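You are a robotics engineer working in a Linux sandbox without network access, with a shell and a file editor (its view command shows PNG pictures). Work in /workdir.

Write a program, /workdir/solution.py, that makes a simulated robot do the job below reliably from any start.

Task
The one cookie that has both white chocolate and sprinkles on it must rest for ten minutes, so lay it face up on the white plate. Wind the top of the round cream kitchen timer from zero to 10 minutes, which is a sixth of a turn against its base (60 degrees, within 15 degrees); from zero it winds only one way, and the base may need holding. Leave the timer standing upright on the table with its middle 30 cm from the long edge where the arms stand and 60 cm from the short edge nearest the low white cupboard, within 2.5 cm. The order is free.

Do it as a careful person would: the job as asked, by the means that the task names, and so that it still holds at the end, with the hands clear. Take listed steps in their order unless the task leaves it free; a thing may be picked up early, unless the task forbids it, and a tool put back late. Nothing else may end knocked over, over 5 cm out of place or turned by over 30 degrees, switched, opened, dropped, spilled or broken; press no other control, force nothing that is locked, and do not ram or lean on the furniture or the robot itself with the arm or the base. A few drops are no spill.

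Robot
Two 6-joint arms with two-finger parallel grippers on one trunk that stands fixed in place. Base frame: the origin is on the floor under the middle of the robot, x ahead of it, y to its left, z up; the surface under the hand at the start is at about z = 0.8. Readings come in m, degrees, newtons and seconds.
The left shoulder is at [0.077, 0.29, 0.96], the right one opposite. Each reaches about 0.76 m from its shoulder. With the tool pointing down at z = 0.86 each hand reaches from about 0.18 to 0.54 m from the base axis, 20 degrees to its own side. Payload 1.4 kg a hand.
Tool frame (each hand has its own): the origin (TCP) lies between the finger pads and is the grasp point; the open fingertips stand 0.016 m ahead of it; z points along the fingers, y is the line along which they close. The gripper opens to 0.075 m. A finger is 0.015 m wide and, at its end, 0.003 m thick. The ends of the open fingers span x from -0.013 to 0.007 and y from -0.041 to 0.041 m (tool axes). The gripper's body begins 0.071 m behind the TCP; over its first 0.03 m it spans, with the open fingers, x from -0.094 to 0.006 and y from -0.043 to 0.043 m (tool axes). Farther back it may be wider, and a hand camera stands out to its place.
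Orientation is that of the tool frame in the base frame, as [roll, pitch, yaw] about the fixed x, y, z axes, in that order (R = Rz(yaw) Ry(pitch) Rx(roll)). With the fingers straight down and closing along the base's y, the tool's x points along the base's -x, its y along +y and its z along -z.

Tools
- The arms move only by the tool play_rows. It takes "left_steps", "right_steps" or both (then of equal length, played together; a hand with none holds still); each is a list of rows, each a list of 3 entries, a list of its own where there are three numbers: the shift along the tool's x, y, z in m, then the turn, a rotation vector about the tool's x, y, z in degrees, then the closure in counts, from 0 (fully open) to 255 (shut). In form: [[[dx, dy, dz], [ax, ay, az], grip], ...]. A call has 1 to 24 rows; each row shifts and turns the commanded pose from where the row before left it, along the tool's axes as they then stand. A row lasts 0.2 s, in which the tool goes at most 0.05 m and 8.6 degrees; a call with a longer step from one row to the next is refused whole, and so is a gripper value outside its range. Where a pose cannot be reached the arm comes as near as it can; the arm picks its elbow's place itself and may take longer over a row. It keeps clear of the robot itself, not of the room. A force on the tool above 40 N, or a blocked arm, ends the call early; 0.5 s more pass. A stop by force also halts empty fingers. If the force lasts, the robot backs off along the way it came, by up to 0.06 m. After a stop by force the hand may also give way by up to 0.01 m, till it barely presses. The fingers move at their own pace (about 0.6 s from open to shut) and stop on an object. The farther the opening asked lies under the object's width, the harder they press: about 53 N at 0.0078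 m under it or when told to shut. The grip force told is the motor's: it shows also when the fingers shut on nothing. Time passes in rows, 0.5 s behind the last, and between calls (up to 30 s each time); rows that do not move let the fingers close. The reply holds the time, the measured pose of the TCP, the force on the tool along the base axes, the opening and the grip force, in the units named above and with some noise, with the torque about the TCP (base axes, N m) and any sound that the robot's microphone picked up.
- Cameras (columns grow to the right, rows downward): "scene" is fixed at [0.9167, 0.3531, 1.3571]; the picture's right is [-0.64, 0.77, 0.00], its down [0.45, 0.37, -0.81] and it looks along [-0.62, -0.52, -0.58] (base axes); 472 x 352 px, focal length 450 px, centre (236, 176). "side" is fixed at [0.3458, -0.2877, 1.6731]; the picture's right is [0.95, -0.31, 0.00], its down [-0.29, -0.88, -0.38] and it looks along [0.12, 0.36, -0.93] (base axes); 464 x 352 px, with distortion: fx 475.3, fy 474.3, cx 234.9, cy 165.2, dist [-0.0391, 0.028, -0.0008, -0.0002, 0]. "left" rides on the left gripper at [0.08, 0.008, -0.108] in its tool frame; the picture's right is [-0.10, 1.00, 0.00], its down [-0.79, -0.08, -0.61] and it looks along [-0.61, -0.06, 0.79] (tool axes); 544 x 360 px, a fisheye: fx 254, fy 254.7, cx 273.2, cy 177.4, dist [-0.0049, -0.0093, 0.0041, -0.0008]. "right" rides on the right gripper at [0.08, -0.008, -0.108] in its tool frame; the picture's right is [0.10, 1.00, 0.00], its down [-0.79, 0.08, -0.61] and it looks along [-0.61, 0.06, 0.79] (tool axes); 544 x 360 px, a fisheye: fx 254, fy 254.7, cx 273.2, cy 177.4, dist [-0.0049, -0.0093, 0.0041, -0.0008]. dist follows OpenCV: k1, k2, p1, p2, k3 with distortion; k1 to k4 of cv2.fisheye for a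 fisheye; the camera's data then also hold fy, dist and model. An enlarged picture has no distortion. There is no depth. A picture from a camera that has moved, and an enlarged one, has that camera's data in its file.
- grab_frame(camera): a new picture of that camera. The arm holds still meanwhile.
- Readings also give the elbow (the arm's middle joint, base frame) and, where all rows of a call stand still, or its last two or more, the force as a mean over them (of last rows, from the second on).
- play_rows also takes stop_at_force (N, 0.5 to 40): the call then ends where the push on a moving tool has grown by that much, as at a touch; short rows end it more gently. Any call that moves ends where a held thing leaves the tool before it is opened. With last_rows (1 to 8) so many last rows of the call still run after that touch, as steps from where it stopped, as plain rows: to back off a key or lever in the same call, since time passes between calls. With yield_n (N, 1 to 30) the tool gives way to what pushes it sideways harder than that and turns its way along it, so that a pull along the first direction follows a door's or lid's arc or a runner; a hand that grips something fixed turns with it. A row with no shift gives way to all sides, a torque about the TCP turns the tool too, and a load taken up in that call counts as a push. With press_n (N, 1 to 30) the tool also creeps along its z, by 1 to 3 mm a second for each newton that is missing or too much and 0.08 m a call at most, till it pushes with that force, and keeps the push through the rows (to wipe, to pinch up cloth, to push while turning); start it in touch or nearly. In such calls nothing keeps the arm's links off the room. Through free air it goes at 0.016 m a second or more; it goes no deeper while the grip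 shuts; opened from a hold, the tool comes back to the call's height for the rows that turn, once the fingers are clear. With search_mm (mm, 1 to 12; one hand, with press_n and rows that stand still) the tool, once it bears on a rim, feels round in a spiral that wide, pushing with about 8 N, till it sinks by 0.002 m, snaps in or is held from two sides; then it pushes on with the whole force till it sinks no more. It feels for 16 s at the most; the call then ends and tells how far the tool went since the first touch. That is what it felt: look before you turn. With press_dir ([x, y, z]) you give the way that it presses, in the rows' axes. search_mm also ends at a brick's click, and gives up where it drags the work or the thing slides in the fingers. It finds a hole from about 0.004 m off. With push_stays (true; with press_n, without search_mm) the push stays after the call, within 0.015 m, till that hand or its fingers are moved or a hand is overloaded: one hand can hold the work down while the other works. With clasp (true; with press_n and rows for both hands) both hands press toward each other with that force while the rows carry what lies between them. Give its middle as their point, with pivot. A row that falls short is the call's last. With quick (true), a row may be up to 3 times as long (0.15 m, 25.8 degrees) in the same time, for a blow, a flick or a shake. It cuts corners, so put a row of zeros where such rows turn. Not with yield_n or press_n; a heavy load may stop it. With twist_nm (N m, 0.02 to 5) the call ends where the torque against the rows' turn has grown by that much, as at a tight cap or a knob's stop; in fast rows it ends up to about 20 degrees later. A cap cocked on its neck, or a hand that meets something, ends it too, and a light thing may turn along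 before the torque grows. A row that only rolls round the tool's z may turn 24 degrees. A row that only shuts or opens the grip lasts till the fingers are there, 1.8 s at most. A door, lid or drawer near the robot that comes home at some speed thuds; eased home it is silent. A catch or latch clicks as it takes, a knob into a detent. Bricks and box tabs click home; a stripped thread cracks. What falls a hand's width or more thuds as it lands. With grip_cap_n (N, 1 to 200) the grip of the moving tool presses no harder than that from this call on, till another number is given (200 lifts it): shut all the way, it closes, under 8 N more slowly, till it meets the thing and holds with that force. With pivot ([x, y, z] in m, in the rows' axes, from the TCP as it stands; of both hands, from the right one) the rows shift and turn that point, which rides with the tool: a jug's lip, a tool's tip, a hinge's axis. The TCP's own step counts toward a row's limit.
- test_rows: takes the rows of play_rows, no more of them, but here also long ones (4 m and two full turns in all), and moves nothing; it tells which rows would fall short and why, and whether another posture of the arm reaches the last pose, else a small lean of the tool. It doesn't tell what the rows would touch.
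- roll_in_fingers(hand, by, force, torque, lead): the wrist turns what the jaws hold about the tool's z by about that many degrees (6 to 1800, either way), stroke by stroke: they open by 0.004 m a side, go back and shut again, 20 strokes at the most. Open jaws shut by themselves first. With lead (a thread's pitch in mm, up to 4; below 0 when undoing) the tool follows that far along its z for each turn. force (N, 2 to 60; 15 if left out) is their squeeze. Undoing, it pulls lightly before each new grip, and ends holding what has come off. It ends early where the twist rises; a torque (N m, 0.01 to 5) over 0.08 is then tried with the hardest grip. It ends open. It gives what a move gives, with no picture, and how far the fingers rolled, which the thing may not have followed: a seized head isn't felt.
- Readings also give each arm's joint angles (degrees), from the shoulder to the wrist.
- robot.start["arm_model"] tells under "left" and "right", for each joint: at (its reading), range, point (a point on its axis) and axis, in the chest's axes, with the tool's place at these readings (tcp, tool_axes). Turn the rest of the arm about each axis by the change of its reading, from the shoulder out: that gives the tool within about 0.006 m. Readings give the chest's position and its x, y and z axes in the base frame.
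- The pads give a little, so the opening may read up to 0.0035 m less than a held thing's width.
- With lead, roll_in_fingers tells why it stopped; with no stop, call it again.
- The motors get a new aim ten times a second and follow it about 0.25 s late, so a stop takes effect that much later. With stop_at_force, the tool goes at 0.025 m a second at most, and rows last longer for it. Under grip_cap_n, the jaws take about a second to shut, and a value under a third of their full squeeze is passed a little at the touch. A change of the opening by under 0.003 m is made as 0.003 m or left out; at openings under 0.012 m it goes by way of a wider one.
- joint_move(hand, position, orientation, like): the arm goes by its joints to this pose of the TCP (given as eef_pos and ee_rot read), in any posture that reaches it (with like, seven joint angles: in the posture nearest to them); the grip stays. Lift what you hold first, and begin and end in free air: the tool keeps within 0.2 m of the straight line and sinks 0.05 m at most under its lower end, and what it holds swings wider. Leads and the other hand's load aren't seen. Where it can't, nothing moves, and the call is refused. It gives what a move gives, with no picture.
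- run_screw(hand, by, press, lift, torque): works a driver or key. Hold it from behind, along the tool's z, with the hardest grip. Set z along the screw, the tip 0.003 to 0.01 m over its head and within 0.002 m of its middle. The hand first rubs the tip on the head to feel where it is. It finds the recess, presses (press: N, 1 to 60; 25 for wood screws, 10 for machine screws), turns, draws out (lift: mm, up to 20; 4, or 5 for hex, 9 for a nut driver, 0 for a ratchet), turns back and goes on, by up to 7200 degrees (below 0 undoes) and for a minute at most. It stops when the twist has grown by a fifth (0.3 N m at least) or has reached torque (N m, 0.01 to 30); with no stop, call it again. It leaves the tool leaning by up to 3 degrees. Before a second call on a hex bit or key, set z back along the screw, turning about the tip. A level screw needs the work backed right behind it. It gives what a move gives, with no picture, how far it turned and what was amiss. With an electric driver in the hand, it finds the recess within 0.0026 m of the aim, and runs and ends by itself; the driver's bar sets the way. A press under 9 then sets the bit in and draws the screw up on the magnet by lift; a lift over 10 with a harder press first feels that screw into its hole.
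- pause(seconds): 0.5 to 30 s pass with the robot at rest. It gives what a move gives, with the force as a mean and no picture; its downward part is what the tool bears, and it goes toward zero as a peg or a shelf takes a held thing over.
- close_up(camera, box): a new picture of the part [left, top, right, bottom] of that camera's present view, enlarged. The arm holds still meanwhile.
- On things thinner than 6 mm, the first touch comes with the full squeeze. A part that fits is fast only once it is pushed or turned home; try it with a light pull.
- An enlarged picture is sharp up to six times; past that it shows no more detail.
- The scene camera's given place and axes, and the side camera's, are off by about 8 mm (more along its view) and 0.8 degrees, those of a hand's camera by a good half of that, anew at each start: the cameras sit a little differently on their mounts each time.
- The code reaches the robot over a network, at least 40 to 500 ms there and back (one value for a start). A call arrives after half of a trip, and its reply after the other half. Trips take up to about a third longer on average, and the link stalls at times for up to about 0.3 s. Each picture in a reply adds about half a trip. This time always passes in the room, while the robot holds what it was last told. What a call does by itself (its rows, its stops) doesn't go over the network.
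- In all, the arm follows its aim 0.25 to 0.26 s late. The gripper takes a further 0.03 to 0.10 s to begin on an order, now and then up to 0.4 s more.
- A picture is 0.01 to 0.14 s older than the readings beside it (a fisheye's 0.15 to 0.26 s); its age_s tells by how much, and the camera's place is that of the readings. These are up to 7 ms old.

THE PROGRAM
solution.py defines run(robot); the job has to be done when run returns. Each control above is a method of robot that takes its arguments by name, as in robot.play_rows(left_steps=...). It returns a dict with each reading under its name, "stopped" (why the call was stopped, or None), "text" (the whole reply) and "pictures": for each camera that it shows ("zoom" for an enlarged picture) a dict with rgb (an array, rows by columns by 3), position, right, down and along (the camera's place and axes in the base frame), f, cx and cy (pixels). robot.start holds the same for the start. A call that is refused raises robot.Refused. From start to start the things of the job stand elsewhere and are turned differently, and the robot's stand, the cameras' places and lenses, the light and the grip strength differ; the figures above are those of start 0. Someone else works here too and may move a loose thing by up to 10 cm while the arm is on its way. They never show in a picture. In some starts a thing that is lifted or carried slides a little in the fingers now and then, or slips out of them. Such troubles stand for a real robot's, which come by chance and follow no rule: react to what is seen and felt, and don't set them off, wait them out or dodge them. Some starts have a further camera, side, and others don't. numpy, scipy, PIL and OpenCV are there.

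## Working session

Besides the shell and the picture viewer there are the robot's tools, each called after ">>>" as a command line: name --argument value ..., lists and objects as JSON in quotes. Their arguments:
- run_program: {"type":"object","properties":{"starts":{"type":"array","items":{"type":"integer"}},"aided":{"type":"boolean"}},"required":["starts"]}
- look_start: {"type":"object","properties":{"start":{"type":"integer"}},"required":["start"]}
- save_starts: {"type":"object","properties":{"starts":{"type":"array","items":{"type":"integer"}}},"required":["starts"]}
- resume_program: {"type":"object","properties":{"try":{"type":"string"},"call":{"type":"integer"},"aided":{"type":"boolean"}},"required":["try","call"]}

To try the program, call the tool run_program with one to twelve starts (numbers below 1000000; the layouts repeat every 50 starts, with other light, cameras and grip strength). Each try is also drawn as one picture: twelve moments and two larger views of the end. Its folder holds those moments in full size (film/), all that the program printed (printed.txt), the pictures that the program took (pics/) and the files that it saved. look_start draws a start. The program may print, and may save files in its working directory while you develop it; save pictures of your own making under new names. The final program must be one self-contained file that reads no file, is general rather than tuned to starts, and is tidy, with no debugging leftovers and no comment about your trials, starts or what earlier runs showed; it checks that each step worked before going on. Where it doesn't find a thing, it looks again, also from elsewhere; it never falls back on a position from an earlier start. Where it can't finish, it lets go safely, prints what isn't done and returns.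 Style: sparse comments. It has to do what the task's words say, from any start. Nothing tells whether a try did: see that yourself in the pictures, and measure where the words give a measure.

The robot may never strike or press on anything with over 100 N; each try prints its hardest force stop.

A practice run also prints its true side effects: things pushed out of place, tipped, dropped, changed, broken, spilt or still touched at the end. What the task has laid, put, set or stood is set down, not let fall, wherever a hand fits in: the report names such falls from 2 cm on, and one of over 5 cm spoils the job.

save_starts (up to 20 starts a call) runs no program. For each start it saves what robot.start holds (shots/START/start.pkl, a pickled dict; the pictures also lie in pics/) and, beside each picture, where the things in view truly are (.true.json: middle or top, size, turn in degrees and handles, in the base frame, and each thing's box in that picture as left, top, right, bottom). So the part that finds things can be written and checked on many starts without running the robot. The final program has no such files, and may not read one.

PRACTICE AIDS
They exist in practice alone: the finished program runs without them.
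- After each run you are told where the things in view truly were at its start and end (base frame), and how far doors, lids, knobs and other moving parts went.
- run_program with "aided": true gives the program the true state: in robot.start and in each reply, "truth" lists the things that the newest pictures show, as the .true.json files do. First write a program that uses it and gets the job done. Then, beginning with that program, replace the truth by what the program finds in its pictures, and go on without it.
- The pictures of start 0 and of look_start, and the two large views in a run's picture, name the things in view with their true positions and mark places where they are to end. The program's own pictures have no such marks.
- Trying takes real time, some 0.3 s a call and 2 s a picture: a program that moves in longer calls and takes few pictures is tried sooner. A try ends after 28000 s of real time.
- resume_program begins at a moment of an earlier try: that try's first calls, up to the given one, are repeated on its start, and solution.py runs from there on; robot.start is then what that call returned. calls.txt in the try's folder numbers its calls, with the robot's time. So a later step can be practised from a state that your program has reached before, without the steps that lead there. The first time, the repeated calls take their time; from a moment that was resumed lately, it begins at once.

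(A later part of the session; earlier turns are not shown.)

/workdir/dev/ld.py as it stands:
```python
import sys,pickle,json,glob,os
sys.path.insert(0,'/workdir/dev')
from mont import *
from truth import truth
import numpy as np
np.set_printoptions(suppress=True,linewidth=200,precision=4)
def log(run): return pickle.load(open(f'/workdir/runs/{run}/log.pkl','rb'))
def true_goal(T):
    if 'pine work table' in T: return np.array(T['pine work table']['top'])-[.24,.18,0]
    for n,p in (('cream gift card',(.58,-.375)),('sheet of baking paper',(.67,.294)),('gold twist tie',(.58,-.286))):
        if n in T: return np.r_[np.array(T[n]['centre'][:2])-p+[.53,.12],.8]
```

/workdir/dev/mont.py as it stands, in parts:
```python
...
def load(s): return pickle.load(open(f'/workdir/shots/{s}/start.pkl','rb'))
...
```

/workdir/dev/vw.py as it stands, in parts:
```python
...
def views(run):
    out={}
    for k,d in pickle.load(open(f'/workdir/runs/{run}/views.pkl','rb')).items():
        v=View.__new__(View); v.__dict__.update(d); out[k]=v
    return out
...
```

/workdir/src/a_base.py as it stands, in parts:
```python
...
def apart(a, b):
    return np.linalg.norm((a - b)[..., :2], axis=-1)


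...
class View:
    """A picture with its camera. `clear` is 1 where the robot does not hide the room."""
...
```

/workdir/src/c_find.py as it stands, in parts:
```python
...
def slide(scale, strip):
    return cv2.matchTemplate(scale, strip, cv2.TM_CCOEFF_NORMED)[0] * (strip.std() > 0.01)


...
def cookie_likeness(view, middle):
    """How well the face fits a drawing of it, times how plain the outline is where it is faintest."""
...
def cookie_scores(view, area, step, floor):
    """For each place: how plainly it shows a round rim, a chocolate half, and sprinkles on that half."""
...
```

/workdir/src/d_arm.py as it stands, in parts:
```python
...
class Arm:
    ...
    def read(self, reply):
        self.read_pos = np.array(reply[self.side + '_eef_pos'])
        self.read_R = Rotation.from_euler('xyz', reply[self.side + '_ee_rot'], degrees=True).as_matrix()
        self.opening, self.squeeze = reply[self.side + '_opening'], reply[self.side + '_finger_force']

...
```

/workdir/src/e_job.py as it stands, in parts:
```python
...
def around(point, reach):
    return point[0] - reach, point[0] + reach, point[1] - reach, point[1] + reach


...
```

```bash
cd /workdir && grep -v "move(" runs/076_start163/trace.txt | cut -c1-170 | head -70; cat dev/vw.py; sed -n '/^def outlines/,$p' src/c_find.py
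```

```text
  1   0.0 park(left)
  2   2.1 park(right)
  3   4.3 survey() goal [531.0, 117.5, 800.0] offs [[0.5, 0.3, -1.0, 1.6, 0.1, -3.4], [-0.8, 0.8, -1.5, 2.1, -1.4, -1.2]]
 12  15.6   park(left)
 13  18.0   find_mount(left, (V0 V1 V2)) [-0.1, 1.4, 5.3]
 22  29.2   park(right)
 23  31.6   find_mount(right, (V3 V4 V5)) [-2.2, 3.0, 1.9]
 24  31.6 find_things()
 25  31.6   find_plate(V6) -> [662.1, -154.6, 800.0]
 25  31.6   find_timer(V6) -> [563.3, 52.1, 800.0]
 25  31.6     sight_timer(V6, [593.5, -376.9, 800.0])
 26  31.6       fit_timer(V7, [593.5, -376.9, 800.0], 0.002) -> (0.323 [579.3, -359.0, 800.0])
 26  31.6     sight_timer(V6, [566.6, 54.0, 800.0]) -> ([563.3, 52.1, 801.1] V8)
 27  31.6       fit_timer(V8, [566.6, 54.0, 800.0], 0.002) -> (0.771 [563.3, 52.1, 801.1])
 27  31.6   find_cookie(V6)
 27  31.6     sight_cookie(V6, [517.0, -60.5, 800.0], 0.250)
 28  31.6     sight_cookie(V6, [675.0, 215.5, 800.0], 0.250)
 30  76.5   look(left) -> V9 err [-2.5, 3.9, 1.6] rest [-0.2, 1.1, -0.7] n4
 32  77.8   find_cookie(V9)
 32  77.8     sight_cookie(V9, [649.0, 221.5, 800.0], 0.250)
 33  77.8     sight_cookie(V9, [517.0, -56.5, 800.0], 0.250)
 35  88.7   look(left) -> V10 err [-3.1, 2.1, 1.6] rest [-0.3, -0.4, 0.3] n5
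 37  90.0   find_cookie(V10)
 37  90.0     sight_cookie(V10, [647.0, 219.5, 800.0], 0.250)
 38  90.0     sight_cookie(V10, [517.0, -58.5, 800.0], 0.250)
 40 101.5   look(left) -> V11 err [-0.3, 0.4, 3.3] rest [1.0, -0.0, 0.5] n6
 42 102.7   find_cookie(V11)
 42 102.7     sight_cookie(V11, [649.0, 221.5, 800.0], 0.250)
 43 102.7     sight_cookie(V11, [513.0, -42.5, 800.0], 0.250)
 44 102.7   park(left)
 46 115.7   look(right) -> V12 err [-1.0, -6.0, 1.4] rest [0.3, -2.4, -0.4] n4
 48 116.9   find_cookie(V12)
 48 116.9     sight_cookie(V12, [491.0, -56.5, 800.0], 0.250)
 50 126.5   look(right) -> V13 err [-2.9, -2.6, 0.6] rest [-0.0, 1.5, 0.7] n5
 52 127.8   find_cookie(V13)
 52 127.8     sight_cookie(V13, [805.0, -192.5, 800.0], 0.250)
 53 127.8     sight_cookie(V13, [491.0, -64.5, 800.0], 0.250)
 54 127.8     sight_cookie(V13, [663.0, 223.5, 800.0], 0.250)
 56 140.4   look(right) -> V14 err [-1.3, 1.8, 2.7] rest [1.4, 2.3, -0.2] n6
 58 141.7   find_cookie(V14)
 58 141.7     sight_cookie(V14, [819.0, -138.5, 800.0], 0.250)
 59 141.7     sight_cookie(V14, [813.0, -184.5, 800.0], 0.250)
 60 141.7     sight_cookie(V14, [515.0, -60.5, 800.0], 0.250)
 61 141.7   park(right)
 63 153.5   find_cookie(V15)
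 63 153.5     sight_cookie(V15, [517.0, -62.5, 800.0], 0.250)
 64 153.5     sight_cookie(V15, [675.0, 215.5, 800.0], 0.250)
 66 162.3   look(left) -> V16 err [-2.6, 4.7, 0.3] rest [-0.2, 1.2, -1.8] n7
 68 163.6   find_cookie(V16)
 68 163.6     sight_cookie(V16, [649.0, 221.5, 800.0], 0.250)
 69 163.6     sight_cookie(V16, [727.0, 315.5, 800.0], 0.250)
 70 163.6     sight_cookie(V16, [515.0, -58.5, 800.0], 0.250)
 72 175.3   look(left) -> V17 err [-3.2, 2.7, 1.3] rest [-0.1, -0.4, 0.2] n8
 74 176.6   find_cookie(V17)
 74 176.6     sight_cookie(V17, [649.0, 219.5, 800.0], 0.250)
 75 176.6     sight_cookie(V17, [517.0, -56.5, 800.0], 0.250)
 76 176.6     sight_cookie(V17, [893.0, -256.5, 800.0], 0.250)
 78 188.8   look(left) -> V18 err [-0.8, -0.2, 3.6] rest [0.8, -0.6, 0.8] n9
 80 190.1   find_cookie(V18)
 80 190.1     sight_cookie(V18, [517.0, -58.5, 800.0], 0.250)
 81 190.1   park(left)
 83 201.6   look(right) -> V19 err [-0.2, -6.8, 1.0] rest [0.9, -3.2, -0.4] n7
 85 202.9   find_cookie(V19)
 85 202.9     sight_cookie(V19, [517.0, -60.5, 800.0], 0.250)
 86 202.9     sight_cookie(V19, [649.0, 191.5, 800.0], 0.250)
 88 212.4   look(right) -> V20 err [-2.7, -3.9, 0.3] rest [-0.1, 0.6, 0.5] n8
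 90 213.6   find_cookie(V20)
 90 213.6     sight_cookie(V20, [515.0, -58.5, 800.0], 0.250)
 92 222.6   look(right) -> V21 err [-1.9, 0.7, 2.5] rest [0.7, 1.8, -0.4] n9
 94 223.9   find_cookie(V21)
import sys; sys.path.insert(0,'/workdir/dev')
from ld import *
exec(''.join(open(f'/workdir/src/{n}.py').read() for n in ('a_base','b_reg','c_find','d_arm','e_job')))
def views(run):
    out={}
    for k,d in pickle.load(open(f'/workdir/runs/{run}/views.pkl','rb')).items():
        v=View.__new__(View); v.__dict__.update(d); out[k]=v
    return out
def zooms(run): return [(k,r['pictures']['zoom']) for k,(n,kw,r) in enumerate(log(run)) if n=='close_up']
class Replay:
    class Refused(Exception): pass
    def __init__(s,L): s.L=L; s.k=0; s.start=L[0][2]
    def __getattr__(s,name):
        def f(**kw):
            s.k+=1; assert s.L[s.k][0]==name,(s.k,name,s.L[s.k][0]); return s.L[s.k][2]
        return f
def surveyed(run):
    got={}
    te=globals()['table_corner']
    def spy(views,*a): got['views']=views; return te(views,*a)
    globals()['table_corner']=spy
    L=log(run)
    if run.startswith('012'): L=[L[k] for k in (0,10,11,13,14,15,16,17,2,3,5,6,7,8,9,18)]
    else: L=L[:1]+L[3:]
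    j=Job(Replay(L))
    try: j.survey()
    except Setback as e: print(e)
    globals()['table_corner']=te
    return j,got['views']
def top(v,area=(0.05,.92,-.62,.62),step=.002):
    c,seen=v.sample(grid(*area,step,TABLE_Z),v.rgb); return (c*seen[...,None])[::-1,::-1]
def outlines(view, points, step):
    """How plain an edge lies at each of these points, and which of them are in view."""
    colour, seen = view.sample(points, logs(view))
    colour = blur(colour, 0.0007 / step)
    slope = np.sqrt(sum((np.gradient(colour, step * 1000, axis=k) ** 2).sum(-1) for k in (0, 1)))
    return np.tanh(slope / 0.08), seen


def cookie_ring(ray, x, y, radius):
    """A ring about a cookie, whose thickness makes it look longer along the line of sight."""
    forward = unit(ray[:2])
    stretch = 1 + min(0.12 * np.linalg.norm(ray[:2]) / abs(ray[2]), 0.35)
    r = np.hypot((x * forward[0] + y * forward[1]) / stretch, x * forward[1] - y * forward[0])
    return abs(r - radius) < 0.003


def cookie_likeness(view, middle):
    """How well the face fits a drawing of it, times how plain the outline is where it is faintest."""
    x, y = radii(0.036, 0.001)
    points = middle + np.dstack([x, y, np.full_like(x, 0.002)])
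    edge, seen = outlines(view, points, 0.001)
    rim, bearing = cookie_ring(middle - view.pos, x, y, 0.0245), azimuth(points - middle)
    faintest = min((edge * seen)[rim & (abs(wrap(bearing - way)) < 23)].mean() for way in range(0, 360, 45))
    colours = np.dstack([paleness(view), pinkness(view), logs(view)[..., 1]])
    face = blur(view.sample(points + UP * 0.0055, colours)[0], 1.5)[10:-10, 10:-10]
    x, y = radii(0.021, 0.001)
    fits, disc = [], np.float32(np.hypot(x, y) < 0.021)
    for way in toward(np.arange(0, 360, 15)):
        dipped = np.clip((x * way[0] + y * way[1] - 0.001) / 0.004, 0, 1)
        heap = np.exp(-(np.hypot(x - 0.014 * way[0], y - 0.014 * way[1]) / 0.008) ** 2)
        drawing = np.float32(np.dstack([dipped, heap]) @ [[0.42, 0.17, 0], [0.25, 0.45, -0.2]])
        fits.append(cv2.matchTemplate(face, drawing, cv2.TM_CCOEFF_NORMED, mask=disc))
    return np.nan_to_num(fits, posinf=0).max() * faintest


def cookie_scores(view, area, step, floor):
    """For each place: how plainly it shows a round rim, a chocolate half, and sprinkles on that half."""
    points = grid(*area, step, floor + 0.002)
    edge, seen = outlines(view, points, step)
    ray, (x, y) = points.mean((0, 1)) - view.pos, radii(0.05, step)
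    rim, beyond = (mean_under(edge, seen, cookie_ring(ray, x, y, radius)) for radius in (0.0245, 0.032))
    pale, seen = view.sample(points + UP * 0.0055, paleness(view))
    pink, _ = view.sample(points + UP * 0.0065, pinkness(view))
    specks = np.sqrt(cv2.cornerMinEigenVal(view.sample(points + UP * 0.0065, logs(view)[..., 1])[0], 3).clip(0))
    topping, out = np.full(rim.shape, -9.0), np.hypot(x, y)

    def excess(values, here, there):
        return mean_under(values, seen, here) - mean_under(values, seen, there)

    for way in toward(np.arange(0, 360, 30)):
        ahead = x * way[0] + y * way[1]
        heap = np.hypot(x - 0.014 * way[0], y - 0.014 * way[1]) < 0.007
        bare, dipped = (out < 0.021) & (ahead < -0.002), (out < 0.022) & (ahead > 0.007) & ~heap
        beside = (abs(out - 0.037) < 0.005) & (ahead < 0)
        signs = (excess(pale, dipped, bare), 1.5 * excess(pink, heap, dipped), 6 * excess(specks, heap, bare),
                 2 * excess(pale, beside, bare) + 0.16)
        topping = np.fmax(topping, np.min(signs, 0))
    return points, rim - beyond, topping
```

View /workdir/runs/076_start163/film.png

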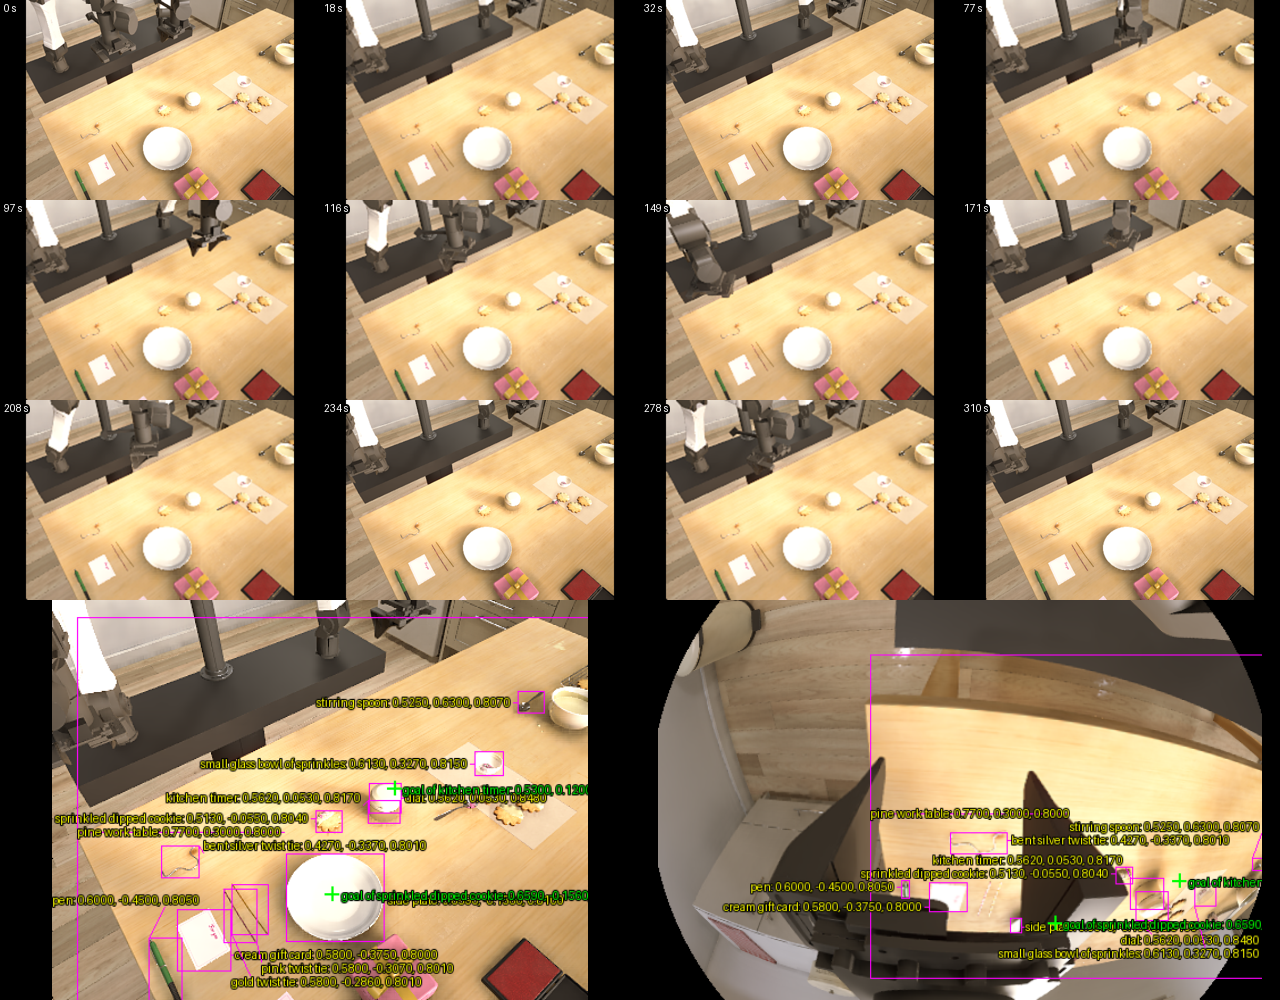

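```bash
cd /workdir && cat dev/ld.py | head -40; ls dev; cat > dev/t_163.py <<'EOF'
exec(open('/workdir/dev/vw.py').read())
import re
run=sys.argv[1]
V=views(run); L=log(run)
ims=[]
for line in open(f'runs/{run}/trace.txt'):
    m=re.match(r'\s*(\d+) +[\d.]+ +sight_cookie\(V(\d+), \[([-\d., ]+)\], ([\d.]+)',line)
    if not m: continue
    k,vi,g=int(m[1]),int(m[2]),np.array(eval(m[3]))/1000
    if L[k][0]!='close_up': continue
    view=V[vi]; zoom=View(L[k][2]['pictures']['zoom'],view.camera); zoom.pos,zoom.R=view.pos,view.R@view.given_R.T@zoom.R
    points,rim,top_=cookie_scores(zoom,around(g,0.06),0.001,g[2])
    t=cv2.dilate(top_,np.ones((9,9))); near=apart(points,g)<0.025
    r=np.where(near&(t>0.1),np.nan_to_num(rim),0)
    mid=np.r_[points.reshape(-1,3)[r.argmax(),:2],g[2]]
    s='%s %s rim %.2f top %.2f like %.2f'%(view.camera,(mid[:2]*1000).round(),r.max(),t.ravel()[r.argmax()],cookie_likeness(zoom,mid))
    print(k,s); ims.append(cv2.resize(zoom.rgb,(200,200)))
n=8; ims+=[ims[0]*0]*(-len(ims)%n)
cv2.imwrite('view/z163.png',np.vstack([np.hstack(ims[i:i+n]) for i in range(0,min(len(ims),32),n)])[...,::-1].astype(np.uint8))
EOF
python dev/t_163.py 076_start163; sed -n '/^def logs/,/^def pale_discs/p' src/c_find.py src/a_base.py
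```

```text
import sys,pickle,json,glob,os
sys.path.insert(0,'/workdir/dev')
from mont import *
from truth import truth
import numpy as np
np.set_printoptions(suppress=True,linewidth=200,precision=4)
def log(run): return pickle.load(open(f'/workdir/runs/{run}/log.pkl','rb'))
def true_goal(T):
    if 'pine work table' in T: return np.array(T['pine work table']['top'])-[.24,.18,0]
    for n,p in (('cream gift card',(.58,-.375)),('sheet of baking paper',(.67,.294)),('gold twist tie',(.58,-.286))):
        if n in T: return np.r_[np.array(T[n]['centre'][:2])-p+[.53,.12],.8]
F.pkl
arm0.py
base.py
both.py
ds.py
e1.py
e2.py
e2b.py
e3.py
e4.py
e5.py
fitbox.py
ld.py
mk.sh
mkres.py
mont.py
neg.py
raw.py
rec.py
reg.py
res.py
showL.py
steps.py
sv
t_135.py
t_bd.py
t_cal.py
t_ck.py
t_ck2.py
t_ck3.py
t_ck4.py
t_ck5.py
t_ck6.py
t_ck7.py
t_cmd.py
t_creep.py
t_ed.py
t_ed10.py
t_ed11.py
t_ed12.py
t_ed2.py
t_ed3.py
t_ed4.py
t_ed5.py
t_ed6.py
t_ed7.py
t_ed8.py
t_ed9.py
t_f1.py
t_f2.py
t_f3.py
t_j.py
t_j2.py
t_k.py
t_k2.py
t_mv.py
t_mv2.py
t_ng.py
t_ng10.py
t_ng11.py
t_ng2.py
t_ng3.py
t_ng4.py
t_ng5.py
t_ng6.py
t_ng7.py
t_ng8.py
t_ng9.py
t_pl.py
t_plan.py
t_pp.py
t_pp2.py
t_rd.py
t_reach.py
t_reg.py
t_rg.py
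t_rg2.py
t_sq.py
t_sq2.py
t_sv.py
t_sv10.py
t_sv11.py
t_sv12.py
t_sv9.py
t_td.py
t_tm.py
t_tm2.py
t_tm3.py
t_tw.py
tiles.pkl
trace.py
truth.py
v1.py
v2.py
v3.py
v4.py
var.py
vw.py
x1.py
x2.py
x3.py
x4.py
x5.py
x6.py
x7.py
y1.py
y2.py
z1.py
z2.py
z3.py
27 scene [515. -54.] rim 0.38 top 0.18 like 0.46
28 scene [655. 217.] rim 0.26 top 0.30 like 0.13
32 left [653. 217.] rim 0.26 top 0.24 like 0.08
33 left [514. -53.] rim 0.33 top 0.15 like 0.24
37 left [654. 217.] rim 0.24 top 0.26 like 0.09
38 left [514. -54.] rim 0.37 top 0.18 like 0.34
42 left [655. 217.] rim 0.27 top 0.28 like 0.07
43 left [ 453. -103.] rim 0.00 top -9.00 like 0.00
48 right [503. -56.] rim 0.28 top 0.10 like 0.08
52 right [ 786. -179.] rim 0.17 top 0.13 like 0.17
53 right [514. -56.] rim 0.25 top 0.16 like 0.23
54 right [654. 217.] rim 0.26 top 0.40 like 0.14
58 right [ 826. -131.] rim 0.05 top 0.11 like 0.04
59 right [ 837. -178.] rim 0.09 top 0.18 like 0.07
60 right [514. -59.] rim 0.48 top 0.18 like 0.00
63 scene [515. -54.] rim 0.38 top 0.18 like 0.47
64 scene [655. 217.] rim 0.26 top 0.30 like 0.13
68 left [656. 219.] rim 0.31 top 0.18 like 0.00
69 left [667. 256.] rim 0.00 top -9.00 like 0.00
70 left [508. -56.] rim 0.28 top 0.11 like 0.13
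74 left [654. 217.] rim 0.28 top 0.25 like 0.10
75 left [515. -54.] rim 0.37 top 0.17 like 0.35
76 left [ 908. -250.] rim 0.11 top 0.11 like 0.22
80 left [515. -53.] rim 0.45 top 0.29 like 0.00
85 right [512. -60.] rim 0.29 top 0.17 like 0.11
86 right [655. 216.] rim 0.30 top 0.25 like 0.10
90 right [513. -56.] rim 0.27 top 0.14 like 0.22
94 right [583. 128.] rim 0.00 top -9.00 like 0.00
95 right [511. -58.] rim 0.25 top 0.10 like 0.09
98 scene [515. -54.] rim 0.38 top 0.18 like 0.47
99 scene [655. 217.] rim 0.25 top 0.30 like 0.13
103 left [514. -53.] rim 0.42 top 0.14 like 0.22
104 left [646. 229.] rim 0.25 top 0.26 like 0.04
108 left [654. 217.] rim 0.28 top 0.25 like 0.09
109 left [514. -54.] rim 0.37 top 0.18 like 0.34
113 left [655. 217.] rim 0.25 top 0.28 like 0.06
118 right [ 566. -112.] rim 0.17 top 0.10 like 0.07
119 right [513. -57.] rim 0.27 top 0.13 like 0.15
123 right [513. -56.] rim 0.25 top 0.14 like 0.20
124 right [654. 217.] rim 0.27 top 0.39 like 0.12
128 right [ 447. -130.] rim 0.00 top -9.00 like 0.00
129 right [ 588. -455.] rim 0.20 top 0.14 like 0.05
130 right [ 810. -140.] rim 0.02 top 0.11 like 0.00
def logs(view):
    return np.log(view.rgb.astype(np.float32) + 12)


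def paleness(view):
    """High on white and cream things, low on the wood, and much the same in light and shade."""
    return logs(view) @ np.float32([-1, 0, 1])


def pinkness(view):
    return logs(view) @ np.float32([1, -2, 1])


def edge_steps(views, outward, span, depths):
    """For lines across the way outward (degrees), at these depths: how colour and brightness change all along each."""
    line = np.arange(*span, 0.004)[:, None] * toward(outward + 90) + TABLE_Z * UP
    points = line + depths[:, None, None] * toward(outward)
    steps = []
    for view in views:
        colour, seen = view.sample(points, np.dstack([pinkness(view), logs(view)[..., 1]]))
        seen &= view.blurriness(points) < 0.005
        hue, shade = np.moveaxis(colour[4:] - colour[:-4], -1, 0)
        steps.append(np.ma.array([hue + 0.08 * abs(shade), shade], mask=[~(seen[4:] & seen[:-4])] * 2))
    steps = np.ma.concatenate(steps, 2)
    return np.pad(np.where(steps.count(2) > 60, np.ma.median(steps, 2).filled(0), 0), ((0, 0), (2, 2)))


def plain_peak(steps):
    best = steps.argmax()
    rival = steps[abs(np.arange(len(steps)) - best) > 8].max()
    return best if steps[best] > max(0.025, 1.5 * rival) else None


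def table_corner(views):
    """Where the long edge at the arms meets the short edge to their right, and the table's turn."""
    back, right = np.arange(-0.42, -0.11, CELL), np.arange(0.25, 0.62, CELL)
    trials = [(slant, edge_steps(views, 180 + slant, (-0.35, 0.35), back),
               edge_steps(views, 270 + slant, (0.32, 0.75), right)) for slant in np.arange(-3, 3.1, 0.5)]
    slant, (long, shade), (short, _) = max(trials, key=lambda trial: trial[1][0].max() + trial[2][0].max())
    stand = (shade * (back > -STAND_REACH)).argmin()  # the robot's dark stand makes a stronger edge than the table
    long, short = plain_peak(long[:stand - 5]) or stand, plain_peak(short)
    if short is None:
        return None
    return TABLE_Z * UP + back[long] * toward(180 + slant) + right[short] * toward(270 + slant), slant


def radii(reach, step):
    k = np.arange(-round(reach / step), round(reach / step) + 1) * step
    return np.meshgrid(k, k, indexing='ij')


def mean_under(values, seen, shape):
    """The mean of the seen values under this shape about each cell; nan where too little is seen."""
    shape = shape.astype(np.float32) / shape.sum()
    share = cv2.filter2D(seen.astype(np.float32), -1, shape, borderType=cv2.BORDER_CONSTANT)
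    total = cv2.filter2D(values * seen, -1, shape, borderType=cv2.BORDER_CONSTANT)
    return np.where(share > 0.5, total / np.maximum(share, 0.5), np.nan)


def peaks(score, points, least, gap):
    score, found = np.nan_to_num(score, nan=-9.0), []
    while score.max() > least and len(found) < 10:
        point = points.reshape(-1, 3)[score.argmax()]
        found.append(np.r_[point[:2], TABLE_Z])
        score[apart(points, point) < gap] = -9
    return found


def pale_discs(view, area, radius, height, least, half=False):
```

```bash
cd /workdir && grep -n -B28 -A12 "passed its limit" runs/076_start164/trace.txt | cut -c1-190 | tail -75
```

```text
101- 80 140.0   take_cookie(W(left c0.4 [425.7, 57.1, 800.0] h-34 t46)) !! Setback('the cookie is no longer where it was')
102- 80 140.0     glide(left, [376.1, 90.0, 899.7], R(h-33.6 t46.0 r-0.0))
103- 80 140.0       move(left, [239.8, 333.1, 959.8], R(h-5.9 t9.0 r-2.2), 0.015, 6) @ ([237.3, 337.3, 960.8] R(h-5.8 t8.2 r-1.6)) o74.5/0.0 f[3.3, 3.0, 3.2]
104- 81 148.7       move(left, [267.0, 284.5, 947.8], R(h-11.5 t16.5 r-3.2), 0.015, 6) @ ([267.3, 284.8, 946.9] R(h-11.3 t16.5 r-3.3)) o74.5/0.0 f[3.0, 1.8, 2.6]
105- 82 150.3       move(left, [294.3, 235.9, 935.7], R(h-17.1 t24.0 r-3.5), 0.015, 6) @ ([294.2, 235.0, 937.7] R(h-17.4 t24.3 r-4.0)) o74.5/0.0 f[-0.5, 0.6, 0.7]
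106- 83 151.7       move(left, [321.6, 187.3, 923.7], R(h-22.8 t31.4 r-3.1), 0.015, 6) @ ([322.7, 186.4, 925.2] R(h-22.7 t31.5 r-3.2)) o74.5/0.0 f[0.3, 2.1, 2.8]
107- 84 153.1       move(left, [348.8, 138.6, 911.7], R(h-28.3 t38.7 r-1.9), 0.015, 6) @ ([348.6, 138.0, 911.2] R(h-28.3 t38.9 r-1.8)) o74.5/0.0 f[-2.6, 0.3, 0.3]
108- 85 154.5       move(left, [376.1, 90.0, 899.7], R(h-33.6 t46.0 r0.0), 0.015, 6) @ ([371.9, 92.6, 895.6] R(h-33.3 t44.9 r-0.4)) o74.5/0.1 f[-3.5, 4.0, 0.0]
109- 86 156.2     look(left) -> V18 err [-5.1, -6.3, 13.6] rest [0.4, -3.9, 8.6] n8
110- 88 157.2     sight_cookie(V18, [425.7, 57.1, 800.0], 0.180) -> [418.7, 58.1, 800.0]
111- 89 157.2     settle(left, [417.5, 58.8, 836.7], R(h-33.6 t46.0 r-0.0))
112- 89 157.2       move(left, [417.5, 58.8, 836.7], R(h-33.6 t46.0 r-0.0)) @ ([417.7, 57.5, 837.7] R(h-33.5 t46.1 r0.7)) o74.5/0.0 f[-3.2, 1.7, 0.8]
113- 90 162.5     look(left) -> V19 err [-5.6, -7.1, 13.6] rest [-0.0, -4.1, 0.9] n9
114- 92 163.6     sight_cookie(V19, [425.7, 57.1, 800.0], 0.100)
115- 93 163.6 park(left)
116- 93 163.6   move(left, [399.6, 68.5, 910.0], R(h-33.7 t46.1 r0.9), 0.020) @ ([402.1, 69.1, 903.9] R(h-33.9 t45.9 r1.0)) o74.5/0.0 f[-1.2, -0.3, -4.3]
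117- 94 167.7   move(left, [210.0, 380.0, 970.0], R(h0.0 t0.0 r0.0)) @ ([211.9, 378.7, 969.5] R(h-0.1 t1.0 r-0.9)) o74.5/0.0 f[-2.7, -2.4, -3.0]
118- 95 170.2 park(right)
119- 95 170.2 find_things()
120- 96 170.2   find_plate(V20) -> [612.6, -0.4, 800.0]
121- 96 170.2   find_timer(V20) -> [591.8, 215.6, 800.0]
122- 96 170.2     sight_timer(V20, [591.5, 215.5, 800.0]) -> ([591.8, 215.6, 801.6] V21)
123- 97 170.2       fit_timer(V21, [591.5, 215.5, 800.0], 0.002) -> (0.752 [591.8, 215.6, 801.6])
124- 97 170.2   find_cookie(V20) -> [413.7, 126.1, 800.0]
125- 97 170.2     sight_cookie(V20, [425.7, 57.1, 800.0], 0.220)
126- 98 170.2     sight_cookie(V20, [416.7, 123.1, 800.0], 0.250) -> [413.7, 126.1, 800.0]
127- 99 170.2   park(left)
128- 99 170.2   park(right)
129: 99 170.2 lay_cookie() !! Setback('the left arm was stopped: stopped in row 3 (left hand): the force on the tool passed its limit at 40 N (the readings are from after the stop); the comm
130: 99 170.2   take_cookie(W(left c0.4 [413.7, 126.1, 800.0] h-26 t46)) !! Setback('the left arm was stopped: stopped in row 3 (left hand): the force on the tool passed its limit at 40 N (t
131- 99 170.2     glide(left, [360.2, 152.4, 899.7], R(h-26.2 t46.0 r0.0))
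132- 99 170.2       move(left, [241.6, 333.5, 955.5], R(h-5.2 t9.9 r-2.4), 0.015, 6) @ ([242.3, 337.8, 956.9] R(h-5.7 t9.4 r-1.9)) o74.5/0.0 f[2.7, 2.3, 1.9]
133-100 183.7       move(left, [271.3, 288.2, 941.6], R(h-10.5 t19.0 r-3.1), 0.015, 6) @ ([269.4, 288.2, 942.2] R(h-10.3 t19.2 r-3.0)) o74.5/0.1 f[-0.5, 2.6, 0.3]
134-101 185.1       move(left, [300.9, 242.9, 927.6], R(h-15.9 t28.0 r-2.9), 0.015, 6) @ ([302.4, 240.9, 930.5] R(h-16.1 t28.4 r-3.0)) o74.5/0.1 f[-0.1, 0.4, 2.2]
135-102 186.5       move(left, [330.6, 197.6, 913.7], R(h-21.2 t37.1 r-1.8), 0.015, 6) @ ([331.5, 198.7, 913.0] R(h-21.2 t36.8 r-1.9)) o74.5/0.0 f[2.7, 0.7, 1.0]
136-103 187.9       move(left, [360.2, 152.4, 899.7], R(h-26.2 t46.0 r-0.0), 0.015, 6) @ ([358.4, 152.1, 898.9] R(h-26.0 t45.6 r-0.2)) o74.5/0.0 f[-3.2, 2.8, 1.1]
137-104 189.6     look(left) -> V22 err [-3.0, -5.5, 14.0] rest [0.3, -1.6, 10.8] n10
138-106 190.7     sight_cookie(V22, [413.7, 126.1, 800.0], 0.180) -> [406.7, 128.1, 800.0]
139-107 190.7     settle(left, [406.1, 128.3, 836.7], R(h-26.2 t46.0 r0.0))
140-107 190.7       move(left, [406.1, 128.3, 836.7], R(h-26.2 t46.0 r0.0)) @ ([404.3, 130.2, 834.7] R(h-26.0 t45.5 r-0.0)) o74.5/0.1 f[-1.9, 1.4, 1.6]
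141-108 195.9     look(left) -> V23 err [-4.2, -5.4, 22.4] rest [0.3, -1.6, 10.8] n10
142-110 197.0     sight_cookie(V23, [413.7, 126.1, 800.0], 0.100) -> [417.7, 114.1, 800.0]
143:111 197.0     touch_down(left, [406.1, 128.3, 814.7], R(h-26.2 t46.0 r0.0)) !! Setback('the left arm was stopped: stopped in row 3 (left hand): the force on the tool passed its limit at 
144-111 197.0       move(left, [406.1, 128.3, 829.7], R(h-26.2 t46.0 r0.0)) @ ([407.0, 128.7, 830.8] R(h-26.2 t45.9 r0.1)) o74.5/0.1 f[-1.1, 1.2, 3.3]
145-112 200.7       move(left, [406.1, 128.3, 825.8], R(h-26.2 t46.0 r0.0)) @ ([409.7, 126.2, 828.3] R(h-26.1 t46.7 r0.0)) o74.5/0.0 f[0.4, 0.5, 4.1]
146-113 201.9       move(left, [406.1, 128.3, 823.3], R(h-26.2 t46.0 r0.0)) @ ([406.9, 128.1, 824.4] R(h-26.3 t46.7 r0.2)) o74.5/0.0 f[-0.5, 1.3, 3.0]
147-114 203.1       move(left, [406.1, 128.3, 819.4], R(h-26.2 t46.0 r0.0)) @ ([407.1, 128.1, 824.3] R(h-26.4 t46.7 r0.1)) o74.3/0.1 f[-6.4, 3.8, 6.7]
148-115 204.3       move(left, [407.1, 128.1, 819.3], R(h-26.4 t46.7 r0.1)) @ ([407.4, 128.0, 824.2] R(h-26.4 t46.9 r-0.1)) o74.3/0.1 f[-7.8, 2.8, 14.3]
149-116 205.5       move(left, [407.4, 128.0, 819.2], R(h-26.4 t46.9 r-0.1)) @ ([408.4, 127.5, 824.1] R(h-26.4 t47.4 r-0.1)) o74.3/0.1 f[-10.8, 5.6, 18.3]
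150:117 206.7       move(left, [408.4, 127.5, 819.1], R(h-26.4 t47.4 r-0.1)) !! Setback('the left arm was stopped: stopped in row 3 (left hand): the force on the tool passed its limit at 40 
151-118 208.1 park(left)
152-118 208.1   move(left, [388.9, 137.0, 910.0], R(h-26.5 t48.2 r-0.1), 0.020) @ ([387.9, 137.6, 907.2] R(h-26.6 t47.7 r-0.1)) o74.5/0.0 f[-0.7, 1.7, -4.1]
153-119 209.7   move(left, [210.0, 380.0, 970.0], R(h0.0 t0.0 r0.0)) @ ([208.7, 375.6, 970.5] R(h0.2 t0.5 r-0.3)) o74.5/0.1 f[-1.9, -3.6, -3.8]
154-120 211.9 park(right)
155-120 211.9 find_things()
156-121 211.9   find_plate(V24) -> [612.6, -0.4, 800.0]
157-121 211.9   find_timer(V24) -> [591.6, 215.5, 800.0]
158-121 211.9     sight_timer(V24, [591.8, 215.6, 800.0]) -> ([591.6, 215.5, 801.3] V25)
159-122 211.9       fit_timer(V25, [591.8, 215.6, 800.0], 0.002) -> (0.747 [591.6, 215.5, 801.3])
160-122 211.9   find_cookie(V24) -> [412.7, 126.1, 800.0]
161-122 211.9     sight_cookie(V24, [413.7, 126.1, 800.0], 0.220) -> [412.7, 126.1, 800.0]
162-123 211.9   park(left)
```

View /workdir/view/z163.png

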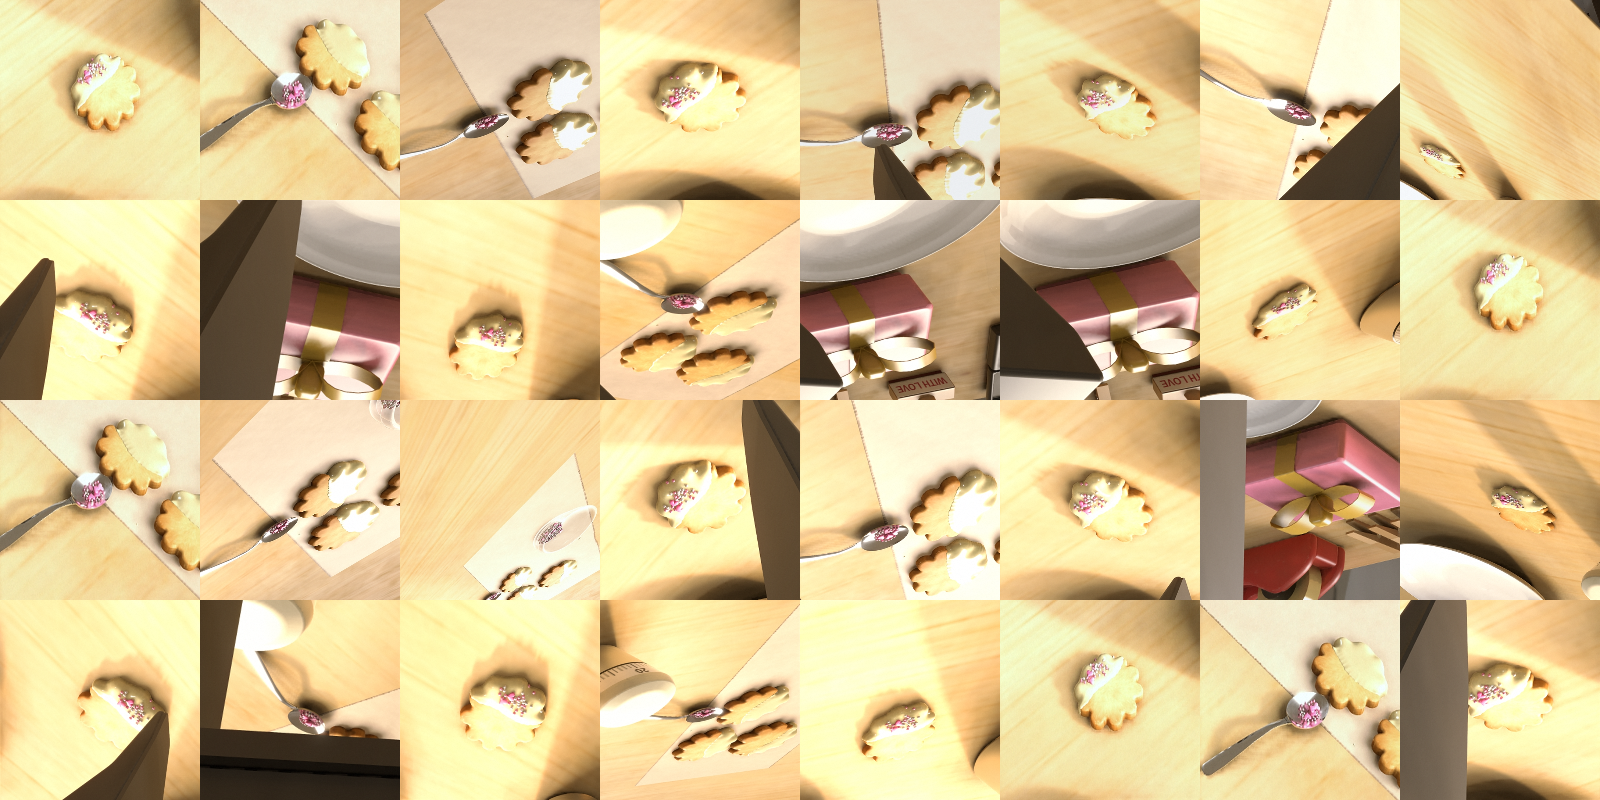

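```bash
cd /workdir && cat dev/t_ng10.py | head -60; cat dev/t_ng11.py | head -60; cat dev/neg.py | head -50; grep -n "look(\|survey" runs/076_start164/trace.txt | cut -c1-160
```

```text
exec(open('/workdir/dev/t_ng9.py').read().split("print('neg'")[0])
T=[(t,ev(r,lambda a,b,c,d:a)[1],r) for t,r in zip(tiles,res)]; T=[t for t in T if t[1] is not None]
step=0.001; X,Y=radii(0.04,step); ang=np.degrees(np.arctan2(Y,X))
F=[]
for (t,at,r0),row in zip(T,rows):
    i,j=at+30
    colour = blur(t['colour'], 0.0007 / step); seen=t['seen0']
    slope = np.sqrt(sum((np.gradient(colour, step * 1000, axis=k) ** 2).sum(-1) for k in (0, 1)))
    edge = np.tanh(slope / 0.08); ray=t['ray']; forward = unit(ray[:2])
    stretch = 1 + min(0.12 * np.linalg.norm(ray[:2]) / abs(ray[2]), 0.35)
    r = np.hypot((X * forward[0] + Y * forward[1]) / stretch, X * forward[1] - Y * forward[0])
    P=lambda a: np.pad(a,40)[i:i+81,j:j+81]
    e,s=P(edge),P(seen)
    def mu(m): m=m&s; return e[m].mean() if m.any() else np.nan
    inn=np.array([mu((abs(wrap(ang-w))<22.5)&(abs(r-0.0245)<0.003)) for w in range(0,360,45)])
    out=np.array([mu((abs(wrap(ang-w))<22.5)&(abs(r-0.032)<0.003)) for w in range(0,360,45)])
    d=np.sort(np.nan_to_num(inn-out)); a=np.sort(np.nan_to_num(inn))
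    F.append([row[-2],row[-1],float(r0['rim'][tuple(at)]),d[0],d[1],d[2],d[:4].mean(),a[0],a[1],a[:3].mean(),np.percentile(e[s],25),a[0]-np.percentile(e[s],25),a[:2].mean()-np.percentile(e[s],25),a[0]+row[-1],a[0]+row[-1]-np.percentile(e[s],25),a[0]*row[-1],(a[0]-np.percentile(e[s],25))*row[-1]])
F=np.array(F); pickle.dump((rows,F),open('dev/F.pkl','wb'))
names='top ncc rim d0 d1 d2 dm a0 a1 am q25 a0q a01q sum sumq prod prodq'.split()
for tag,sel in (('neg',lambda r:not r[4] and r[-2]>0.25 and r[:3]!=(173,None,'right')),('scene',lambda r:r[4] and r[2]=='scene'),('lookout',lambda r:r[4] and r[3]==.3 and r[2]!='scene'),('hover',lambda r:r[4] and r[3]==.18)):
    A=F[[sel(r) for r in rows]]; print(tag,len(A))
    for n,c in zip(names,A.T): print('  %7s'%n,np.nanpercentile(c,[0,2,10,50,90,98,100]).round(3))
exec(open('/workdir/dev/vw.py').read())
def V(d):
    v=View.__new__(View); v.__dict__.update(d); v.clear=np.ones(v.rgb.shape[:2],np.float32); return v
R=[r for r in pickle.load(open('dev/negrows.pkl','rb')) if r['top']>0.24]+[r for r in pickle.load(open('dev/posrows.pkl','rb')) if r['least']>0.2][::2]
def one(i):
    r=R[i]; v=V(r['v']); guess=r['guess']
    points, rim, topping = cookie_scores(v, around(guess, 0.06), 0.001, guess[2])
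    topping = cv2.dilate(topping, np.ones((9, 9)))
    rim = np.where((topping > 0.25) & (apart(points, guess) < 0.025), np.nan_to_num(rim), 0)
    middle = np.r_[points.reshape(-1, 3)[rim.argmax(), :2], guess[2]]
    return (bool(r['pos']),r['s'],v.camera,round(float(cookie_likeness(v,middle)),2) if rim.max()>0.15 else -1)
import multiprocessing as mp
cv2.setNumThreads(1)
with mp.get_context('fork').Pool(2) as p: res=p.map(one,range(len(R)),8)
print('neg',sorted([r[1:] for r in res if not r[0]],key=lambda r:-r[-1])[:10])
print('scene',sorted([r[1:] for r in res if r[0] and r[2]=='scene'],key=lambda r:r[-1])[:10])
print('hand',sorted([r[1:] for r in res if r[0] and r[2]!='scene'],key=lambda r:r[-1])[:14])

def run(robot):
    robot = Rec(robot); job = Job(robot); job.let_go(); job.survey(); out = []
    g = job.goal
    for view in job.views():
        points, rim, topping = cookie_scores(view, job.area, 0.002, TABLE_Z + 0.002)
        guesses = peaks(np.minimum(rim * 0.7, topping), points, 0.05, 0.03)[:3]
        for extra in ([0.12, 0.097, 0], [0.135, 0.14, 0], [0.083, 0.207, 0]):
            if all(apart(g + extra, q) > 0.025 for q in guesses): guesses.append(g + extra)
        out.append((view.__dict__, None))
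        for guess in guesses:
            if view.sample(guess[None, None], view.clear)[1].all():
                z = job.close_up(view, guess, 0.06)
                if z: out.append((z.__dict__, guess))
    pickle.dump((g, job.area, out), open('neg.pkl', 'wb'))
5:  3   4.0 survey() goal [583.9, 214.4, 800.0] offs [[-0.7, -4.1, 4.6, -5.8, 0.6, -0.9], [-0.8, 1.8, -2.7, 2.9, -0.6, -2.3]]
40: 36  81.0       look(left) -> V8 err [-5.7, -3.4, 16.3] rest [-4.1, 4.1, -8.0] n4
47: 41  88.3       look(left) -> V10 err [-5.6, -5.8, 16.1] rest [-5.5, 2.2, -8.0] n5
53: 45  94.2       look(left) -> V12 err [-8.4, -6.2, 16.4] rest [-11.8, 3.1, -7.3] n6
68: 57 112.3   look(left) -> V14 err [-4.0, 1.4, 14.4] rest [1.6, 6.9, -0.8] n7
109: 86 156.2     look(left) -> V18 err [-5.1, -6.3, 13.6] rest [0.4, -3.9, 8.6] n8
113: 90 162.5     look(left) -> V19 err [-5.6, -7.1, 13.6] rest [-0.0, -4.1, 0.9] n9
137:104 189.6     look(left) -> V22 err [-3.0, -5.5, 14.0] rest [0.3, -1.6, 10.8] n10
141:108 195.9     look(left) -> V23 err [-4.2, -5.4, 22.4] rest [0.3, -1.6, 10.8] n10
176:132 231.7     look(right) -> V26 err [10.5, -12.0, -11.2] rest [2.7, -5.5, -4.3] n4
181:137 238.7     look(right) -> V27 err [12.3, -14.2, -11.7] rest [2.5, -4.5, -1.9] n5
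261:201 317.4       look(left) -> V31 err [1.0, -9.0, 5.6] rest [-7.2, -0.2, -3.0] n11
270:206 324.9         look(left) -> V33 err [0.6, -9.7, 7.5] rest [-5.6, -1.5, -1.5] n12
277:211 332.3         look(left) -> V35 err [1.0, -9.2, 8.2] rest [-4.6, -1.1, -1.5] n13
284:216 339.4         look(left) -> V37 err [0.7, -8.3, 7.6] rest [-7.3, 0.3, -3.4] n14
299:228 363.2       look(left) -> V39 err [0.1, -8.8, 5.1] rest [-8.4, 0.6, -3.5] n15
```

```bash
cd /workdir && ls -la dev/*.pkl; python - <<'EOF'
import pickle,numpy as np
for n in ('negrows','posrows'):
    R=pickle.load(open(f'/workdir/dev/{n}.pkl','rb')); print(n,len(R),{k:(v if k!='v' else '..') for k,v in R[0].items()})
    print(np.histogram([r['top'] for r in R],[-10,0,.05,.1,.12,.15,.2,.25,.3,1])[0], sorted({r['s'] for r in R}))
    del R
EOF
cat dev/truth.py; ls runs/*/neg.pkl
```

```text
-rw-r--r-- 1 agent agent     93704 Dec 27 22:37 dev/F.pkl
-rw-r--r-- 1 agent agent 289908699 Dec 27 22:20 dev/tiles.pkl
import json,glob,os,sys
def truth(s):
    T={}
    for f in glob.glob(f'/workdir/shots/{s}/pics/*.true.json'):
        cam=f.split('_')[-1].split('.')[0]
        for t in json.load(open(f))['things']:
            e=T.setdefault(t['name'],dict(t,boxes={}))
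            if 'box' in t: e['boxes'][cam]=t['box']
    return T
if __name__=='__main__':
  import collections,pickle
  C=collections.Counter()
  for s in range(50):
    if not os.path.exists(f'shots/{s}'): continue
    T=truth(s); C.update(T.keys())
    d=pickle.load(open(f'shots/{s}/start.pkl','rb'))
    g=lambda n:T[n].get('centre',T[n].get('top')) if n in T else None
    tb=[(k,v['top'],v['size'],v['yaw']) for k,v in T.items() if 'top' in v]
    print(s,'S' if 'side' in d['pictures'] else '-','ck',g('sprinkled dipped cookie')[:2],'pl',g('side plate')[:2],'tm',g('kitchen timer')[:2],'card',g('cream gift card'),tb, d['chest position'])
  print(C)
runs/065_start212/neg.pkl
runs/066_start101/neg.pkl
runs/066_start105/neg.pkl
runs/066_start152/neg.pkl
runs/066_start173/neg.pkl
runs/066_start178/neg.pkl
runs/066_start209/neg.pkl
runs/066_start35/neg.pkl
runs/066_start65/neg.pkl
runs/066_start71/neg.pkl
runs/066_start78/neg.pkl
runs/066_start88/neg.pklTraceback (most recent call last):
  File "<stdin>", line 3, in <module>
FileNotFoundError: [Errno 2] No such file or directory: '/workdir/dev/negrows.pkl'
```

```bash
cd /workdir && cat > dev/t_td2.py <<'EOF'
import glob,re,numpy as np
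stall=[];end=[];slide=[]
for f in sorted(glob.glob('runs/05[5-9]*/trace.txt')+glob.glob('runs/0[6-9]*/trace.txt')):
    L=open(f).read().split('\n')
    for i,l in enumerate(L):
        m=re.match(r'\s*\d+ +[\d.]+( +)touch_down\(\w+, \[[-\d.]+, [-\d.]+, ([\d.]+)\]',l)
        if not m: continue
        ind=len(m[1]); S=[]; j=i+1
        while j<len(L):
            k=re.match(r'\s*\d+ +[\d.]+( +)move\(\w+, \[[-\d.]+, [-\d.]+, ([\d.]+)\].*@ \(\[[-\d.]+, [-\d.]+, ([\d.]+)\].* f\[(.*)\]',L[j])
            if not k or len(k[1])<=ind: break
            S.append((float(k[2]),float(k[3]),*eval(k[4]))); j+=1
        S=np.array(S)
        if len(S)<3: continue
        if S[-1,0]>S[-2,1]: S=S[:-1]
        low=S[-1,1]
        for s in S:
            if s[1]>low+2.5: slide.append((s[4],np.linalg.norm(s[2:]),f[5:-10]))
        end.append((S[-1,4],np.linalg.norm(S[-1,2:]),low-float(m[2]),f[5:-10]))
P=[0,10,50,90,99,100]
print(len(slide),'free fz',np.percentile([s[0] for s in slide],P),'norm',np.percentile([s[1] for s in slide],P)); print(sorted(slide)[-8:])
print(len(end),'end fz',np.percentile([s[0] for s in end],P),'norm',np.percentile([s[1] for s in end],P)); print(sorted(end)[-14:])
EOF
python dev/t_td2.py
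```

```text
1492 free fz [-4.3 -1.3  0.9  2.3  3.5  4.8] norm [ 0.17320508  1.17473401  2.5019992   6.08144702 10.36437844 15.45865453]
[(np.float64(3.8), np.float64(3.8522720568516444), '069_start126'), (np.float64(4.0), np.float64(4.1012193308819755), '057_start89'), (np.float64(4.0), np.float64(4.256759330758553), '068_start112'), (np.float64(4.1), np.float64(4.106093033529562), '069_start125'), (np.float64(4.1), np.float64(4.149698784249286), '076_start164'), (np.float64(4.3), np.float64(4.3977266854592045), '056_start73'), (np.float64(4.6), np.float64(4.711687595755898), '057_start82'), (np.float64(4.8), np.float64(5.243090691567332), '069_start119')]
311 end fz [ 0.1   2.8   5.2  11.2  18.16 22.9 ] norm [ 0.33166248  3.20312348  6.57114906 12.75774275 21.96172743 26.34141226]
[(np.float64(15.2), np.float64(17.097953093864774), np.float64(0.5), '071_start132'), (np.float64(15.6), np.float64(18.75366630821824), np.float64(-1.1000000000000227), '069_start126'), (np.float64(15.8), np.float64(15.929218436571206), np.float64(17.399999999999977), '071_start135'), (np.float64(16.1), np.float64(18.91956659123036), np.float64(0.7999999999999545), '055_start57'), (np.float64(16.3), np.float64(18.749399990399695), np.float64(1.5), '069_start127'), (np.float64(16.4), np.float64(18.20686683644388), np.float64(-1.2000000000000455), '076_start166'), (np.float64(16.8), np.float64(18.137254478007414), np.float64(-0.10000000000002274), '068_start116'), (np.float64(16.9), np.float64(18.2652675863235), np.float64(-0.6000000000000227), '055_start66'), (np.float64(17.6), np.float64(22.379008020911026), np.float64(0.8999999999999773), '057_start82'), (np.float64(17.8), np.float64(20.160853156550694), np.float64(0.1999999999999318), '071_start136'), (np.float64(18.2), np.float64(21.844450096077033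), np.float64(0.1999999999999318), '057_start89'), (np.float64(18.3), np.float64(21.974758246679304), np.float64(9.399999999999977), '076_start164'), (np.float64(20.7), np.float64(24.814713377349335), np.float64(1.2999999999999545), '056_start77'), (np.float64(22.9), np.float64(26.34141226282296), np.float64(-1.0), '057_start86')]
```

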